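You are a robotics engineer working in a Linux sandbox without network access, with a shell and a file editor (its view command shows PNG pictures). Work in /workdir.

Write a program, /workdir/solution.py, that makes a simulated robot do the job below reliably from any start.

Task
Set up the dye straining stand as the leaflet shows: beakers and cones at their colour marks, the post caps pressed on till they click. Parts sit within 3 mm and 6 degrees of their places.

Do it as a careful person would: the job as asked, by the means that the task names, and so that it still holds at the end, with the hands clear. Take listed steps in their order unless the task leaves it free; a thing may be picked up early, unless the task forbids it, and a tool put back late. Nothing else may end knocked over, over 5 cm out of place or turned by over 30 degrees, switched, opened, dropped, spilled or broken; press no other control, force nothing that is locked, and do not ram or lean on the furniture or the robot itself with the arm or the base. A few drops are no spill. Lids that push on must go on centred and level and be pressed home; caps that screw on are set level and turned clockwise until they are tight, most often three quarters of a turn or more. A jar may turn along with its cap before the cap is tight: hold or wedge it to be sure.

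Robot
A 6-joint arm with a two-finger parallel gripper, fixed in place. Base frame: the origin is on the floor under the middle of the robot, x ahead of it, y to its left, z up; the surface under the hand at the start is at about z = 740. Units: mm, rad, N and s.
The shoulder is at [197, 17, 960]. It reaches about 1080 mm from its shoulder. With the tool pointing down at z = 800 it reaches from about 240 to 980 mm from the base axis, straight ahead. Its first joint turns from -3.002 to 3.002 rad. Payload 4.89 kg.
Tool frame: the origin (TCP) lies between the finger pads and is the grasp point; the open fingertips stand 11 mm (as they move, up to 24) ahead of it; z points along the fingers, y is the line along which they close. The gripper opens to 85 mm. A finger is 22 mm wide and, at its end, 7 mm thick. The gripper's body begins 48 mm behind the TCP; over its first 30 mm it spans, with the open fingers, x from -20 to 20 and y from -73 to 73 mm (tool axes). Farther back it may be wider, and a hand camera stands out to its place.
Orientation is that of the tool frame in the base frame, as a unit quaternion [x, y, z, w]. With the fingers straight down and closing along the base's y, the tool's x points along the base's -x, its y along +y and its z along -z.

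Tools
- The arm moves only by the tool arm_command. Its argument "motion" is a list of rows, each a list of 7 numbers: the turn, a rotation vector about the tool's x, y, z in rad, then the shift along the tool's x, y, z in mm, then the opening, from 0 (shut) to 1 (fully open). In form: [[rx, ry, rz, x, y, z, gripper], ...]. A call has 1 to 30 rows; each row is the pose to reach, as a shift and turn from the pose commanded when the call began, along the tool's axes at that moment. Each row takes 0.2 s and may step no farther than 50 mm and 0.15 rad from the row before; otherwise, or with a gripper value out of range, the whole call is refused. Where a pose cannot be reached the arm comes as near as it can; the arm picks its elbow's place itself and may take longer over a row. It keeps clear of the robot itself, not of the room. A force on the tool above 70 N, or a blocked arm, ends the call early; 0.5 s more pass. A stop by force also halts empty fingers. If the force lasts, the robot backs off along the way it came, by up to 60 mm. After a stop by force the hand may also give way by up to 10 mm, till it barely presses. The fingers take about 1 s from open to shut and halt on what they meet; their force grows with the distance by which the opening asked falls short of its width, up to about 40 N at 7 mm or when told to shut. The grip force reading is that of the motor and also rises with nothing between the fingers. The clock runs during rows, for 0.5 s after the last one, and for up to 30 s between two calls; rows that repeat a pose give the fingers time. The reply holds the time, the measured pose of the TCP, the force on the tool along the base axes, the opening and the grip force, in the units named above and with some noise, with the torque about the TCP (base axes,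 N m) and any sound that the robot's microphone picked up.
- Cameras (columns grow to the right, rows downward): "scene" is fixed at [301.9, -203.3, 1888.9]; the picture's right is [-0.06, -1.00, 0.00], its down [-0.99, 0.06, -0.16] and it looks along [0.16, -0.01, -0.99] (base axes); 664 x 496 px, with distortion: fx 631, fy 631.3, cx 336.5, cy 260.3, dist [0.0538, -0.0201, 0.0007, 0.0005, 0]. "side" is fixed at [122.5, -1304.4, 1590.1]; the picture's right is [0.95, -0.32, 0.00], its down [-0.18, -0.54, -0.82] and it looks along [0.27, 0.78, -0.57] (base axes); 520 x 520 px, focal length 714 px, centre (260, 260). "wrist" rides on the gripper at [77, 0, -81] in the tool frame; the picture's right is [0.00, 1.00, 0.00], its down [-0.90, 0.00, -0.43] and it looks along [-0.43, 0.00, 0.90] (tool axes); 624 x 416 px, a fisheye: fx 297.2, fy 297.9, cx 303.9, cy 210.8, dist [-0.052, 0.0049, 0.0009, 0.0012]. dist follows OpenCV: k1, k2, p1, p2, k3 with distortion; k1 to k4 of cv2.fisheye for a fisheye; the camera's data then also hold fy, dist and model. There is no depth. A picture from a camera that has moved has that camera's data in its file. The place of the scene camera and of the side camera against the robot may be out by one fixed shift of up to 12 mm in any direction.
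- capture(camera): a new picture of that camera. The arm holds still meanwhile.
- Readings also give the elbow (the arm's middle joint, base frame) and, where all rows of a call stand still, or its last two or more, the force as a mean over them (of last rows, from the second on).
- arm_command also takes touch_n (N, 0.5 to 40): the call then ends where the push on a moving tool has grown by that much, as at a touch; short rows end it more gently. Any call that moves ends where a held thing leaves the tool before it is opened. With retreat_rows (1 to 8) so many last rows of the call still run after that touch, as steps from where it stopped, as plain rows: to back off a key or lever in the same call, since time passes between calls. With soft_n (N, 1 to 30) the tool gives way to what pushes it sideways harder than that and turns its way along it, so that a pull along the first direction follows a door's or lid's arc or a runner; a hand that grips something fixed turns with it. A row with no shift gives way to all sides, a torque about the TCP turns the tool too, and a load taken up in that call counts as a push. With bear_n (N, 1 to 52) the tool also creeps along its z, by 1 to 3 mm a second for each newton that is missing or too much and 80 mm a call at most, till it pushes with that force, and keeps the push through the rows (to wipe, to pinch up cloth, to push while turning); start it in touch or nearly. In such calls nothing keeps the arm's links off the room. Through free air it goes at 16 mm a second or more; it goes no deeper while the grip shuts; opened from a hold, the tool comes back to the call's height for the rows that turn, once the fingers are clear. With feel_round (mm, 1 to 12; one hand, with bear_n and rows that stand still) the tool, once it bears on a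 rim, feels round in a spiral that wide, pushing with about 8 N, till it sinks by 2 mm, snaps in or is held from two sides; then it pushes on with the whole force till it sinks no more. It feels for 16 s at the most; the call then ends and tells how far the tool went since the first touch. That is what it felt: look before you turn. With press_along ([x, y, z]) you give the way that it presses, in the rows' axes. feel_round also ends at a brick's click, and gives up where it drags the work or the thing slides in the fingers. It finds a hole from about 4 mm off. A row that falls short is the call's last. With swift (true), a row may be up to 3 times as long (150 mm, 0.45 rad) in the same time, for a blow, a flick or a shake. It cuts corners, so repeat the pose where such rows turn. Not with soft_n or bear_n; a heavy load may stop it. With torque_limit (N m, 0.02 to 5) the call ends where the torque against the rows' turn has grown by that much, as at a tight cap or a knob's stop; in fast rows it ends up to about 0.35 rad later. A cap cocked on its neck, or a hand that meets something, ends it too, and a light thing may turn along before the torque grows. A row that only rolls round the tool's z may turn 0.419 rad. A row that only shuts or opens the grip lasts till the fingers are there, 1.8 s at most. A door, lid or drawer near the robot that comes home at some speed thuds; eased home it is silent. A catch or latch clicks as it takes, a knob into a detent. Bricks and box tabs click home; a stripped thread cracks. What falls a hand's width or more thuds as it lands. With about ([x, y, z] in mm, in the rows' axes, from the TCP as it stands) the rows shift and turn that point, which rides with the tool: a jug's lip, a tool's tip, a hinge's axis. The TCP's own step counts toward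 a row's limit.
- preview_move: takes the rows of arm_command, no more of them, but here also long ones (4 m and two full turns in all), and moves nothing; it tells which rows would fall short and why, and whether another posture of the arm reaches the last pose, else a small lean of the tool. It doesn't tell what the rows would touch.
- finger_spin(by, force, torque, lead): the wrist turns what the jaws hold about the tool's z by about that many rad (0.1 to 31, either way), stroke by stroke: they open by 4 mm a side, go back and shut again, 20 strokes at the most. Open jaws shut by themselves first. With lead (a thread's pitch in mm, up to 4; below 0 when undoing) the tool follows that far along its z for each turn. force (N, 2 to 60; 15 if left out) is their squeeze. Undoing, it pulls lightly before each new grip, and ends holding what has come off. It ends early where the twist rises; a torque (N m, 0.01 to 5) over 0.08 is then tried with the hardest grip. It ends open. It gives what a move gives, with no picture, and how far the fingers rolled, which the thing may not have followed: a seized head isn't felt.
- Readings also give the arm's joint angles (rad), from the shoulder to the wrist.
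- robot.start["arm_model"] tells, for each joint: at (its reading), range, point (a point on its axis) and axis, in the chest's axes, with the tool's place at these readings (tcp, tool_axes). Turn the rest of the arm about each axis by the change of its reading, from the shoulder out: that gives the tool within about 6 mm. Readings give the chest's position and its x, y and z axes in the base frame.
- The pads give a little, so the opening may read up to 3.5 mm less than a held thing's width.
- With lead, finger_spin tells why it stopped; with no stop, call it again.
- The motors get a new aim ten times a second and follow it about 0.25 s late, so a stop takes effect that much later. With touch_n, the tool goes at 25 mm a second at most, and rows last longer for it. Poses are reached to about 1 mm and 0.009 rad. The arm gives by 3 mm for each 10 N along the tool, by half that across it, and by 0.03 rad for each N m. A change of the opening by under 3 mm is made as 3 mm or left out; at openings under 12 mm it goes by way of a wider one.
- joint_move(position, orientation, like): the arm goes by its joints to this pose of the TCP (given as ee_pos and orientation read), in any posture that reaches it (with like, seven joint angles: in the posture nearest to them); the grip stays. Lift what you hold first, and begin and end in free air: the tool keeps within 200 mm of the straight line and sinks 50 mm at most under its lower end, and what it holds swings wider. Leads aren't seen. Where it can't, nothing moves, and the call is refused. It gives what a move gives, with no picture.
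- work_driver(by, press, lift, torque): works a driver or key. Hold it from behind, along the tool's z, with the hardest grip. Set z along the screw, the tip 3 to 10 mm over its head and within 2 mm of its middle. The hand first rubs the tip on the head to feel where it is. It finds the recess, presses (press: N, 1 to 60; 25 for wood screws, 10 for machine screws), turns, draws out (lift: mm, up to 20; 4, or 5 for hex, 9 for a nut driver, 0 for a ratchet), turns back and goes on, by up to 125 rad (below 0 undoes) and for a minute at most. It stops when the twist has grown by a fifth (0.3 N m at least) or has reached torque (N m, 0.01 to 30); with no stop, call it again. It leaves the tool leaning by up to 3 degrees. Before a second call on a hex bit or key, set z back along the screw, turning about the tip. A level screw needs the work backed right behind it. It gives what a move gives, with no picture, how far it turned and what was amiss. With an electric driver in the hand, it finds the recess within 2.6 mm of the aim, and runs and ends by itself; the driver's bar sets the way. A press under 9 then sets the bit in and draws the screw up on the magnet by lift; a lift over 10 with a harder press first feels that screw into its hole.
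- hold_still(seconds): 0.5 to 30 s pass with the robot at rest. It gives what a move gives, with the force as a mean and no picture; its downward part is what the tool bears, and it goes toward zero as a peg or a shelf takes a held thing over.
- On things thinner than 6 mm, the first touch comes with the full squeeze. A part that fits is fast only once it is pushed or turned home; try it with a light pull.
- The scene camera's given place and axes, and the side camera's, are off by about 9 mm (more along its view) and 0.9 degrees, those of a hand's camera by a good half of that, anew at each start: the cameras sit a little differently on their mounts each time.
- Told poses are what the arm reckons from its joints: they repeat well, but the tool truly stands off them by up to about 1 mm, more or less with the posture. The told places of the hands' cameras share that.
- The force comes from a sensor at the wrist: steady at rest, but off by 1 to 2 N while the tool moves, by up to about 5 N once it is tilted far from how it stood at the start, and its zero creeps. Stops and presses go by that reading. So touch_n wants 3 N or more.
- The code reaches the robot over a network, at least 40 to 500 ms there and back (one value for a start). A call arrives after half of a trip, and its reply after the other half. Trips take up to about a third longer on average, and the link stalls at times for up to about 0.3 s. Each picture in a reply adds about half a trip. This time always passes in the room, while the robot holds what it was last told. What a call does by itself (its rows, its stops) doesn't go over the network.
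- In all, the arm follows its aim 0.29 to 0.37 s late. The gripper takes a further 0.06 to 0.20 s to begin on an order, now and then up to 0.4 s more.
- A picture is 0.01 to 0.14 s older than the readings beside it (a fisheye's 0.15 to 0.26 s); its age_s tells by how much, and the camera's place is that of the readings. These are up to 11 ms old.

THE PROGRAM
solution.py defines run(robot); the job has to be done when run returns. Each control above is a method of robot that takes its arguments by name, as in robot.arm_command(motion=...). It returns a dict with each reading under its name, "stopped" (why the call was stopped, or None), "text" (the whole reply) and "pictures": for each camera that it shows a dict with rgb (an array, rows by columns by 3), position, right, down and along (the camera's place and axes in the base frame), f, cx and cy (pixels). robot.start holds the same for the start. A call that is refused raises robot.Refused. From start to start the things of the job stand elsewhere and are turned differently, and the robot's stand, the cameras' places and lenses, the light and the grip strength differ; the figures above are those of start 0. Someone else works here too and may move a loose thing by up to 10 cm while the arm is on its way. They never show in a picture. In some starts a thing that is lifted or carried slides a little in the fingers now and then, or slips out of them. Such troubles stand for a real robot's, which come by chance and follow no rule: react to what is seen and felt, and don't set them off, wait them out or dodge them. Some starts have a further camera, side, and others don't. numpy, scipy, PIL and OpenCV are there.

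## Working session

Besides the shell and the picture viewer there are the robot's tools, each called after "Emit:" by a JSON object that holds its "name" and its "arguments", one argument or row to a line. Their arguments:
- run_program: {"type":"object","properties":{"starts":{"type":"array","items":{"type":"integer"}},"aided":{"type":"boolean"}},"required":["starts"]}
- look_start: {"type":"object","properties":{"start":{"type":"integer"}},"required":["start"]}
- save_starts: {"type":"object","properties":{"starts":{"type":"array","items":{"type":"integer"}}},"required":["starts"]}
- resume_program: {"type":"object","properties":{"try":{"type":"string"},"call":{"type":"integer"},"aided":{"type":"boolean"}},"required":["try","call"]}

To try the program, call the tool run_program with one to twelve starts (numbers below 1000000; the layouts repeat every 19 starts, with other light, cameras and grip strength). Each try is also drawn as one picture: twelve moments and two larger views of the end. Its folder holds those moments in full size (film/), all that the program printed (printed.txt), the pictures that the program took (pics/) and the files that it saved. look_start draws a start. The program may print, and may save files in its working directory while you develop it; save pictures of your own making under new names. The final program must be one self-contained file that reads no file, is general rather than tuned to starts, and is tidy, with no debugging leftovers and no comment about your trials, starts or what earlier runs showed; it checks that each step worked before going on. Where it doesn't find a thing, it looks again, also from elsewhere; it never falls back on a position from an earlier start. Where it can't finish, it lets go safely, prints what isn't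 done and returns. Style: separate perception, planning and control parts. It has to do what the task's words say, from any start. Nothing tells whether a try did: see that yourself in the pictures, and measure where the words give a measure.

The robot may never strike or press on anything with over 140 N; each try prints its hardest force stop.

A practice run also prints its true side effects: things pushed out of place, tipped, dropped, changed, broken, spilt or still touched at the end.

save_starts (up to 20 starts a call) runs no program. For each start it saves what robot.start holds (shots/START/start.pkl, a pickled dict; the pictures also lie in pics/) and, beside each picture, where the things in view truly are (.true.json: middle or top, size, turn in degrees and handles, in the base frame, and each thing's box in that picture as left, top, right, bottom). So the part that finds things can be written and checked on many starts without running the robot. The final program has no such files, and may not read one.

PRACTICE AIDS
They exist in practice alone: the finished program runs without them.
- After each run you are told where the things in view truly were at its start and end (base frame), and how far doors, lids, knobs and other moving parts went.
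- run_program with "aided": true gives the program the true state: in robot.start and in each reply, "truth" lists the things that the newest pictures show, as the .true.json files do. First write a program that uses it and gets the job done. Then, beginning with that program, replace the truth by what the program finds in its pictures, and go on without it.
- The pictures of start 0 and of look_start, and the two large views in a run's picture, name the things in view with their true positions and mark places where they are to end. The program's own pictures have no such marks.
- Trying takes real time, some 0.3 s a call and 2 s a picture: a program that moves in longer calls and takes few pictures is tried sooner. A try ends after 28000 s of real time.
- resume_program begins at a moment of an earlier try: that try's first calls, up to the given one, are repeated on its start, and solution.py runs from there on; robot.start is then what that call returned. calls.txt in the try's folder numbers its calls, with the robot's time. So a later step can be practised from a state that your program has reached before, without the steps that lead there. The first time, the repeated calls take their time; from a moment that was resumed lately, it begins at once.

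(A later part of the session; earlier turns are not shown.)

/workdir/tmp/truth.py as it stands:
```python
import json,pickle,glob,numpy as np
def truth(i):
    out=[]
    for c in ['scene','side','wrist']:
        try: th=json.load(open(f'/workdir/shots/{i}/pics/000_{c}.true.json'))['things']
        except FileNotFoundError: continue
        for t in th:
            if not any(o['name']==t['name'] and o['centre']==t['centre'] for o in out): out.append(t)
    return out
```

View /workdir/tmp/w.png

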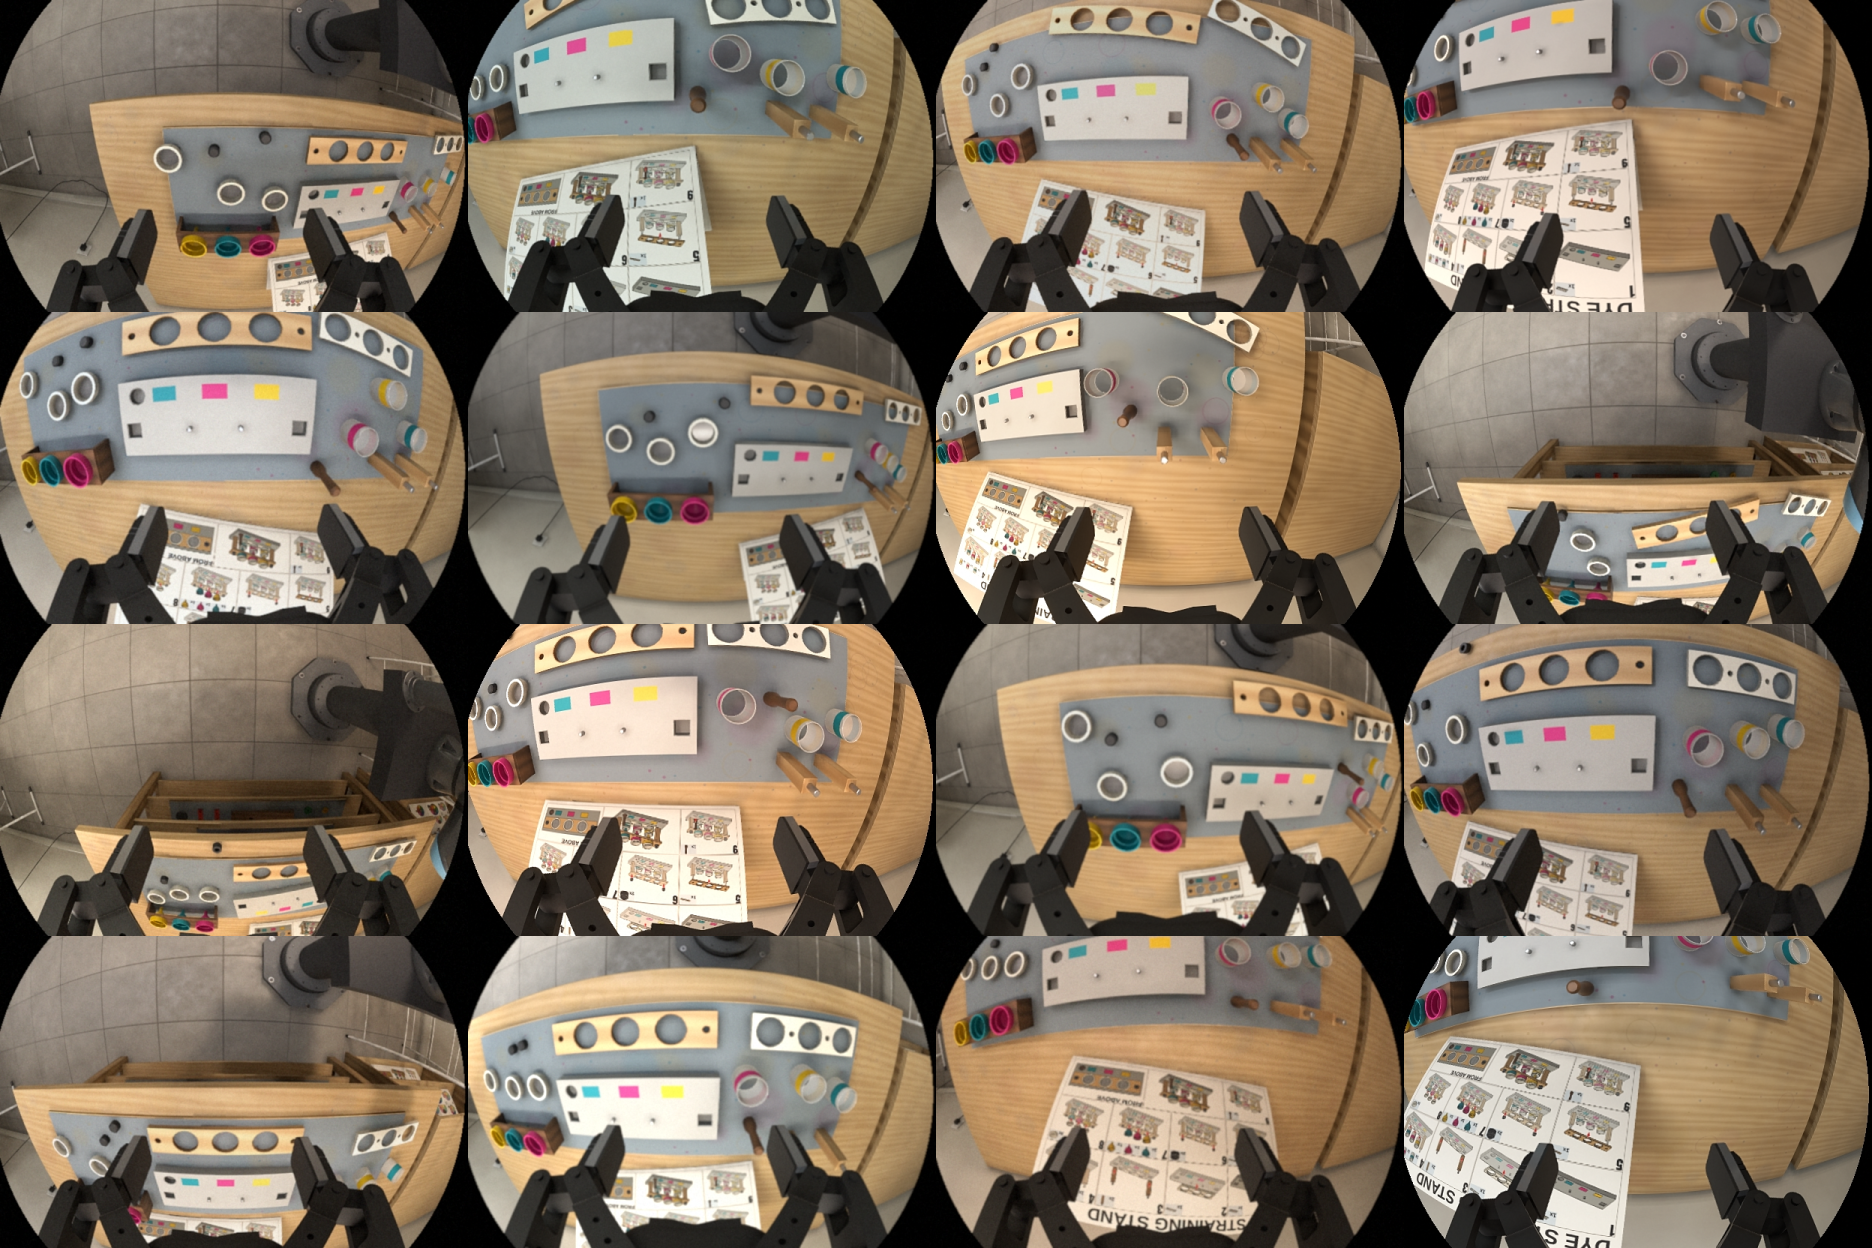

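```bash
cd /workdir; cat > solution.py <<'E'
import numpy as np, pickle, os, time, sys
from scipy.spatial.transform import Rotation as Ro
def down(yaw=0,pitch=0):
    return Ro.from_euler('z',yaw,degrees=True)*Ro.from_quat([0,1,0,0])*Ro.from_euler('y',pitch,degrees=True)
class A:
    def __init__(s,r):
        s.r=r; s.p=np.array(r.start['ee_pos']); s.R=Ro.from_quat(r.start['orientation']); s.g=1; s.log=[]
    def go(s,p,R,g=None,**k):
        p=np.array(p,float); g=s.g if g is None else g
        d=s.R.inv().apply(p-s.p); w=(s.R.inv()*R).as_rotvec()
        n=int(max(1,np.ceil(np.linalg.norm(d)/40),np.ceil(np.linalg.norm(w)/.14)))
        rows=[[*(w*(i+1)/n),*(d*(i+1)/n),g] for i in range(n)]
        t=time.time()
        o=s.r.arm_command(motion=[list(map(float,x)) for x in rows],**k)
        s.p=p;s.R=R;s.g=g
        print('go',p,n,'err',np.round(np.array(o['ee_pos'])-p,2),np.round((R.inv()*Ro.from_quat(o['orientation'])).as_rotvec(),4),o['time'],o['stopped'],list(o['pictures']),round(time.time()-t,2))
        return o
    def cap(s,c='wrist'):
        t=time.time()
        o=s.r.capture(camera=c); s.log.append(o); print('cap',len(s.log)-1,o['time'],o.get('ee_pos'),round(time.time()-t,2)); return o
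def run(robot):
    print(os.getcwd(),sys.version,os.path.exists('/workdir/tmp/truth.py'),[x for x in dir(robot) if x[0]!='_'])
    a=A(robot)
    o=a.go([400,-450,1060],down()); print(o['text']); print(o.keys())
    o=a.cap(); print(o['text']); print(o.keys())
    for p,yaw,pitch in [([480,-240,1000],0,0),([480,-240,870],0,0),([480,-120,830],0,0),([480,-360,830],0,0),([350,-240,860],0,0),([350,-120,810],0,0),([330,160,840],0,0),
        ([450,60,930],0,0),([470,100,900],0,-20),([400,60,840],0,-20),([400,200,850],0,-20),([500,-40,870],0,-20),([549,-544,900],0,0),([480,-544,850],0,-25),([445,-490,810],0,0),([325,-480,800],0,0),([560,-240,1000],0,-25),([600,-300,950],0,-25),([600,-180,950],0,-25)]:
        if np.linalg.norm(np.array(p[:2])-a.p[:2])>130:
            a.go([*a.p[:2],max(a.p[2],940)],a.R); a.go([*p[:2],max(p[2],940)],down(yaw,pitch))
        a.go(p,down(yaw,pitch)); a.cap()
    pickle.dump(a.log,open('log.pkl','wb'))
E
```

```text
(no output)
```

Emit:
{"name": "run_program", "arguments": {
  "starts": [0],
  "aided": true
}}

```text
start 0: the program crashed; ended at 2 s after 2 calls; force stops 0; side effects: none; picture: runs/003_start0/film.png
truly, at the start (base frame, mm): stand base middle [483.0, -240.0, 765.0], turned -90.0 degrees; well plate middle [316.0, 166.0, 755.0], turned -86.0 degrees; bridge middle [348.0, -240.0, 755.0], turned -90.0 degrees; square post middle [551.0, 141.0, 816.0], turned -90.0 degrees; square post middle [551.0, 61.0, 816.0], turned -90.0 degrees; yellow beaker middle [446.0, 63.0, 778.0], turned -90.0 degrees; yellow filter cone middle [549.0, -618.0, 789.0], turned -90.0 degrees; mesh sieve middle [458.0, -445.0, 759.0], turned 30.0 degrees; pink beaker middle [450.0, -54.0, 778.0], turned -90.0 degrees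; pink filter cone middle [549.0, -470.0, 789.0], turned -90.0 degrees; mesh sieve middle [439.0, -538.0, 759.0], turned -90.0 degrees; teal beaker middle [426.0, 207.0, 774.0], turned 119.0 degrees; teal filter cone middle [549.0, -544.0, 789.0], turned -90.0 degrees; mesh sieve middle [361.0, -659.0, 759.0], turned 112.0 degrees; pestle middle [559.0, -40.0, 795.0], turned 25.0 degrees; post cap middle [323.0, -475.0, 758.0], turned -180.0 degrees
truly, at the end (base frame, mm): stand base middle [483.0, -240.0, 765.0], turned -90.0 degrees; well plate middle [316.0, 166.0, 755.0], turned -86.0 degrees; bridge middle [348.0, -240.0, 755.0], turned -90.0 degrees; square post middle [551.0, 141.0, 816.0], turned -90.0 degrees; square post middle [551.0, 61.0, 816.0], turned -90.0 degrees; yellow beaker middle [446.0, 63.0, 778.0], turned -90.0 degrees; yellow filter cone middle [549.0, -618.0, 789.0], turned -90.0 degrees; mesh sieve middle [458.0, -445.0, 759.0], turned 30.0 degrees; pink beaker middle [450.0, -54.0, 778.0], turned -90.0 degrees; pink filter cone middle [549.0, -470.0, 789.0], turned -90.0 degrees; mesh sieve middle [439.0, -538.0, 759.0], turned -90.0 degrees; teal beaker middle [426.0, 207.0, 774.0], turned 119.0 degrees; teal filter cone middle [549.0, -544.0, 789.0], turned -90.0 degrees; mesh sieve middle [361.0, -659.0, 759.0], turned 112.0 degrees; pestle middle [559.0, -40.0, 795.0], turned 25.0 degrees; post cap middle [323.0, -475.0, 758.0], turned -180.0 degrees
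/workdir/runs/003_start0 3.13.15 (main, Aug  5 2026, 12:25:43) [GCC 15.3.0] True ['Refused', 'start']
go [ 400. -450. 1060.] 5 err [0.2 0.  0.2] [ 0.004  0.002 -0.002] 1.8 None [] 1.46
time: 1.8
ee_pos: [400.2, -450.0, 1060.2]
orientation: [-0.001, 1.0, -0.002, -0.001]
force: [0.1, 0.1, -0.1]
moment: [0.01, 0.02, -0.01]
opening: 85.3
grasp_force: 0.0
joint angles: [-1.162, 0.15, 0.0, 1.621, 1.773, 1.573, -1.164]
elbow: [92.1, -55.8, 1380.0]
joints allow a turn about the tool's z of: [4.189, -1.745]
chest position: [0.2, 0.1, 959.9]
chest axes: [[1.0, 0.0001, 0.0], [-0.0001, 1.0, 0.0], [0.0, 0.0, 1.0]]
dict_keys(['stopped', 'text', 'time', 'ee_pos', 'orientation', 'force', 'moment', 'opening', 'grasp_force', 'joint angles', 'elbow', "joints allow a turn about the tool's z of", 'chest position', 'chest axes', 'truth', 'pictures'])
Traceback (most recent call last):
  File "solution.py", line 25, in run
    o=a.cap(); print(o['text']); print(o.keys())
  File "solution.py", line 20, in cap
    o=s.r.capture(camera=c); s.log.append(o); print('cap',len(s.log)-1,o['time'],o.get('ee_pos'),round(time.time()-t,2)); return o
                                                                       ~^^^^^^^^
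KeyError: 'time'
```

```bash
cd /workdir; sed -i "s/o\['time'\],o.get('ee_pos')/o.get('time'),o.get('ee_pos')/; s/    o=a.go(\[400,-450,1060\],down()); print(o\['text'\]); print(o.keys())/    o=a.go([400,-450,1060],down())/" solution.py; cat runs/003_start0/calls.txt; ls runs/003_start0
```

```text
1 1.8 s arm_command
2 2.1 s capture
calls.txt
film
film.png
pics
printed.txt
solution.py
```

Emit:
{"name": "run_program", "arguments": {
  "starts": [0],
  "aided": true
}}

```text
start 0: the program ran to its end; ended at 72 s after 58 calls; force stops 0; side effects: none; picture: runs/004_start0/film.png
truly, at the start (base frame, mm): stand base middle [483.0, -240.0, 765.0], turned -90.0 degrees; well plate middle [316.0, 166.0, 755.0], turned -86.0 degrees; bridge middle [348.0, -240.0, 755.0], turned -90.0 degrees; square post middle [551.0, 141.0, 816.0], turned -90.0 degrees; square post middle [551.0, 61.0, 816.0], turned -90.0 degrees; yellow beaker middle [446.0, 63.0, 778.0], turned -90.0 degrees; yellow filter cone middle [549.0, -618.0, 789.0], turned -90.0 degrees; mesh sieve middle [458.0, -445.0, 759.0], turned 30.0 degrees; pink beaker middle [450.0, -54.0, 778.0], turned -90.0 degrees; pink filter cone middle [549.0, -470.0, 789.0], turned -90.0 degrees; mesh sieve middle [439.0, -538.0, 759.0], turned -90.0 degrees; teal beaker middle [426.0, 207.0, 774.0], turned 119.0 degrees; teal filter cone middle [549.0, -544.0, 789.0], turned -90.0 degrees; mesh sieve middle [361.0, -659.0, 759.0], turned 112.0 degrees; pestle middle [559.0, -40.0, 795.0], turned 25.0 degrees; post cap middle [323.0, -475.0, 758.0], turned -180.0 degrees
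truly, at the end (base frame, mm): stand base middle [483.0, -240.0, 765.0], turned -90.0 degrees; well plate middle [316.0, 166.0, 755.0], turned -86.0 degrees; bridge middle [348.0, -240.0, 755.0], turned -90.0 degrees; square post middle [551.0, 141.0, 816.0], turned -90.0 degrees; square post middle [551.0, 61.0, 816.0], turned -90.0 degrees; yellow beaker middle [446.0, 63.0, 778.0], turned -90.0 degrees; yellow filter cone middle [549.0, -618.0, 789.0], turned -90.0 degrees; mesh sieve middle [458.0, -445.0, 759.0], turned 30.0 degrees; pink beaker middle [450.0, -54.0, 778.0], turned -90.0 degrees; pink filter cone middle [549.0, -470.0, 789.0], turned -90.0 degrees; mesh sieve middle [439.0, -538.0, 759.0], turned -90.0 degrees; teal beaker middle [426.0, 207.0, 774.0], turned 119.0 degrees; teal filter cone middle [549.0, -544.0, 789.0], turned -90.0 degrees; mesh sieve middle [361.0, -659.0, 759.0], turned 112.0 degrees; pestle middle [559.0, -40.0, 795.0], turned 25.0 degrees; post cap middle [323.0, -475.0, 758.0], turned -180.0 degrees
r [ 0.  -0.1  0.5] [ 0.004  0.    -0.002] 24.8 None [] 1.42
cap 6 None None 1.47
go [ 350. -120.  940.] 4 err [ 0.  -0.1  0.3] [ 0.002 -0.002 -0.002] 26.8 None [] 1.48
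go [330. 160. 940.] 8 err [ 0.1 -0.3  0.3] [ 0.004 -0.002 -0.002] 29.3 None [] 1.9
go [330. 160. 840.] 3 err [ 0.3 -0.3  0.5] [ 0.     0.    -0.002] 30.8 None [] 1.87
cap 7 None None 1.85
go [330. 160. 940.] 3 err [ 0.4 -0.3  0.5] [ 0.    -0.004 -0.002] 32.6 None [] 1.2
go [450.  60. 940.] 4 err [ 0.4 -1.1  0.1] [-0.002  0.002 -0.002] 34.3 None [] 1.04
go [450.  60. 930.] 1 err [0.5 0.1 0.8] [ 0.    -0.002 -0.002] 35.4 None [] 0.88
cap 8 None None 2.1
go [470. 100. 900.] 3 err [ 0.6 -0.4  0.5] [0.0003 0.0033 0.002 ] 37.2 None [] 0.98
cap 9 None None 1.67
go [400.  60. 840.] 3 err [0.8 0.4 0.6] [-0.0016 -0.0026  0.0023] 39.0 None [] 1.22
cap 10 None None 1.54
go [400.  60. 940.] 3 err [-0.2 -0.6  0.6] [ 0.0003 -0.0006  0.002 ] 40.9 None [] 1.14
go [400. 200. 940.] 4 err [ 0.4  0.3 -0.1] [0.0023 0.0013 0.0016] 42.6 None [] 1.61
go [400. 200. 850.] 3 err [ 0.8 -0.4  0.5] [0.0003 0.0013 0.002 ] 44.0 None [] 0.91
cap 11 None None 1.55
go [400. 200. 940.] 3 err [ 0.8 -0.3  0.6] [-0.0016  0.0013  0.0023] 45.9 None [] 1.13
go [500. -40. 940.] 7 err [-0.1 -0.6  0.5] [-0.002   0.0013  0.0003] 48.2 None [] 1.74
go [500. -40. 870.] 2 err [0.7 0.  1. ] [0.0003 0.0013 0.002 ] 49.4 None [] 1.62
cap 12 None None 1.43
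go [500. -40. 940.] 2 err [-0.4 -0.2  0.3] [0.0003 0.0013 0.002 ] 51.1 None [] 0.8
go [ 549. -544.  940.] 13 err [ 0.  -0.9 -0.1] [ 0.     0.004 -0.002] 54.6 None [] 1.88
go [ 549. -544.  900.] 1 err [ 0.  -0.4  0.6] [ 0.002  0.004 -0.002] 55.6 None [] 1.67
cap 13 None None 1.48
go [ 480. -544.  850.] 4 err [-0.6 -0.3  0. ] [ 0.0015 -0.0012 -0.0024] 57.7 None [] 1.12
cap 14 None None 1.55
go [ 445. -490.  810.] 4 err [-0.1 -0.1  1.2] [0.004 0.    0.   ] 59.7 None [] 1.31
cap 15 None None 2.04
go [ 325. -480.  800.] 4 err [0.3 0.3 0.4] [ 0.004 -0.002  0.   ] 61.7 None [] 1.14
cap 16 None None 1.5
go [ 325. -480.  940.] 4 err [0.1 0.  0.2] [ 0.    -0.002  0.   ] 63.8 None [] 1.43
go [ 560. -240. 1000.] 9 err [ 0.  -0.1  0.1] [-0.0004 -0.0012 -0.002 ] 66.5 None [] 1.88
go [ 560. -240. 1000.] 1 err [ 0.1 -0.2  0.2] [-0.0024 -0.0032 -0.0015] 67.5 None [] 1.42
cap 17 None None 1.53
go [ 600. -300.  950.] 3 err [ 0.3 -0.5  0.2] [-0.0024 -0.0012 -0.0015] 69.4 None [] 1.0
cap 18 None None 1.6
go [ 600. -180.  950.] 3 err [-0.5 -0.6  0.3] [ 0.0015 -0.0032 -0.0024] 71.2 None [] 1.13
cap 19 None None 1.53
```

```bash
cd /workdir; head -c 1500 runs/004_start0/printed.txt; ls runs/004_start0/pics | head -8; cat > tmp/mont.py <<'E'
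import cv2,sys,numpy as np
def mont(ims,cols,out,scale=1,labels=None):
    ims=[cv2.imread(i) if isinstance(i,str) else i for i in ims]
    ims=[cv2.resize(i,None,fx=scale,fy=scale,interpolation=cv2.INTER_CUBIC if scale>1 else cv2.INTER_AREA) for i in ims]
    h=max(i.shape[0] for i in ims); w=max(i.shape[1] for i in ims)
    rows=(len(ims)+cols-1)//cols
    o=np.zeros((rows*h,cols*w,3),np.uint8)
    for k,i in enumerate(ims):
        if i.ndim==2: i=np.dstack([i]*3)
        o[k//cols*h:k//cols*h+i.shape[0],k%cols*w:k%cols*w+i.shape[1]]=i
        if labels: cv2.putText(o,str(labels[k]),(k%cols*w+4,k//cols*h+16),0,.5,(0,255,0),1)
    cv2.imwrite(out,o)
E
python3 -c "
import sys;sys.path.insert(0,'tmp');from mont import *;import pickle
L=pickle.load(open('runs/004_start0/log.pkl','rb'))
I=[o['pictures']['wrist']['rgb'][...,::-1] for o in L]
mont([I[k] for k in (2,3,4,6,7,9)],2,'tmp/a.png',1.5)
mont([I[k] for k in (10,11,12,14,15,16)],2,'tmp/b.png',1.5)
mont([I[k] for k in (18,19)],1,'tmp/c.png',2.2)
"
```

```text
/workdir/runs/004_start0 3.13.15 (main, Aug  5 2026, 12:25:43) [GCC 15.3.0] True ['Refused', 'start']
go [ 400. -450. 1060.] 5 err [0.1 0.  0.2] [ 0.004  0.002 -0.002] 1.9 None [] 1.3
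cap 0 None None 1.7
taken
dict_keys(['stopped', 'text', 'taken', 'truth', 'pictures'])
go [ 400. -450. 1060.] 1 err [-0.3 -0.3  0.3] [ 0.002  0.    -0.002] 3.3 None [] 0.63
go [ 480. -240. 1000.] 6 err [0.1 0.  0.5] [ 0.004  0.    -0.002] 5.4 None [] 1.1
go [ 480. -240. 1000.] 1 err [ 0.  -0.3  0.6] [ 0.002 -0.002 -0.002] 6.4 None [] 1.45
cap 1 None None 1.41
go [ 480. -240.  870.] 4 err [ 0.2 -0.3  0.6] [ 0.     0.    -0.002] 8.5 None [] 0.97
cap 2 None None 1.49
go [ 480. -120.  830.] 4 err [ 0.7 -0.1  0.5] [ 0.004 -0.002 -0.002] 10.5 None [] 1.22
cap 3 None None 1.86
go [ 480. -120.  940.] 3 err [ 0.3 -0.2  0.8] [ 0.002 -0.004 -0.002] 12.3 None [] 1.04
go [ 480. -360.  940.] 6 err [-0.2  0.2  0.2] [ 0.002 -0.002 -0.002] 15.3 None [] 1.5
go [ 480. -360.  830.] 3 err [ 0.2 -0.5  0.5] [ 0.002 -0.002 -0.002] 17.7 None [] 1.2
cap 4 None None 1.98
go [ 480. -360.  940.] 3 err [ 0.2 -0.5  0.4] [ 0.002 -0.002 -0.002] 19.5 None [] 1.14
go [ 350. -240.  940.] 5 err [0.5 0.3 0.3] [ 0.004 -0.004 -0.002] 21.4 None [] 0.97
go [ 350. -240.  860.] 2 err [ 0.5 -0.1  0.3] [ 0.     0.    -0.002] 22.7 None [] 0.92
cap 5 None None 1.59
go [ 350. -120.  810.] 4 err [ 0.  -0.1  0.5] [ 0.004  0.    -0.002] 24.8 None [] 1.42
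cap 6 None None 1.47
go [ 350. -120.  940.] 4 err [ 0.  -0.1  0.3] [ 0.002 -0.002 -0.002] 26.000_scene.json
000_scene.png
000_side.json
000_side.png
000_wrist.json
000_wrist.png
002_wrist.json
002_wrist.png
```

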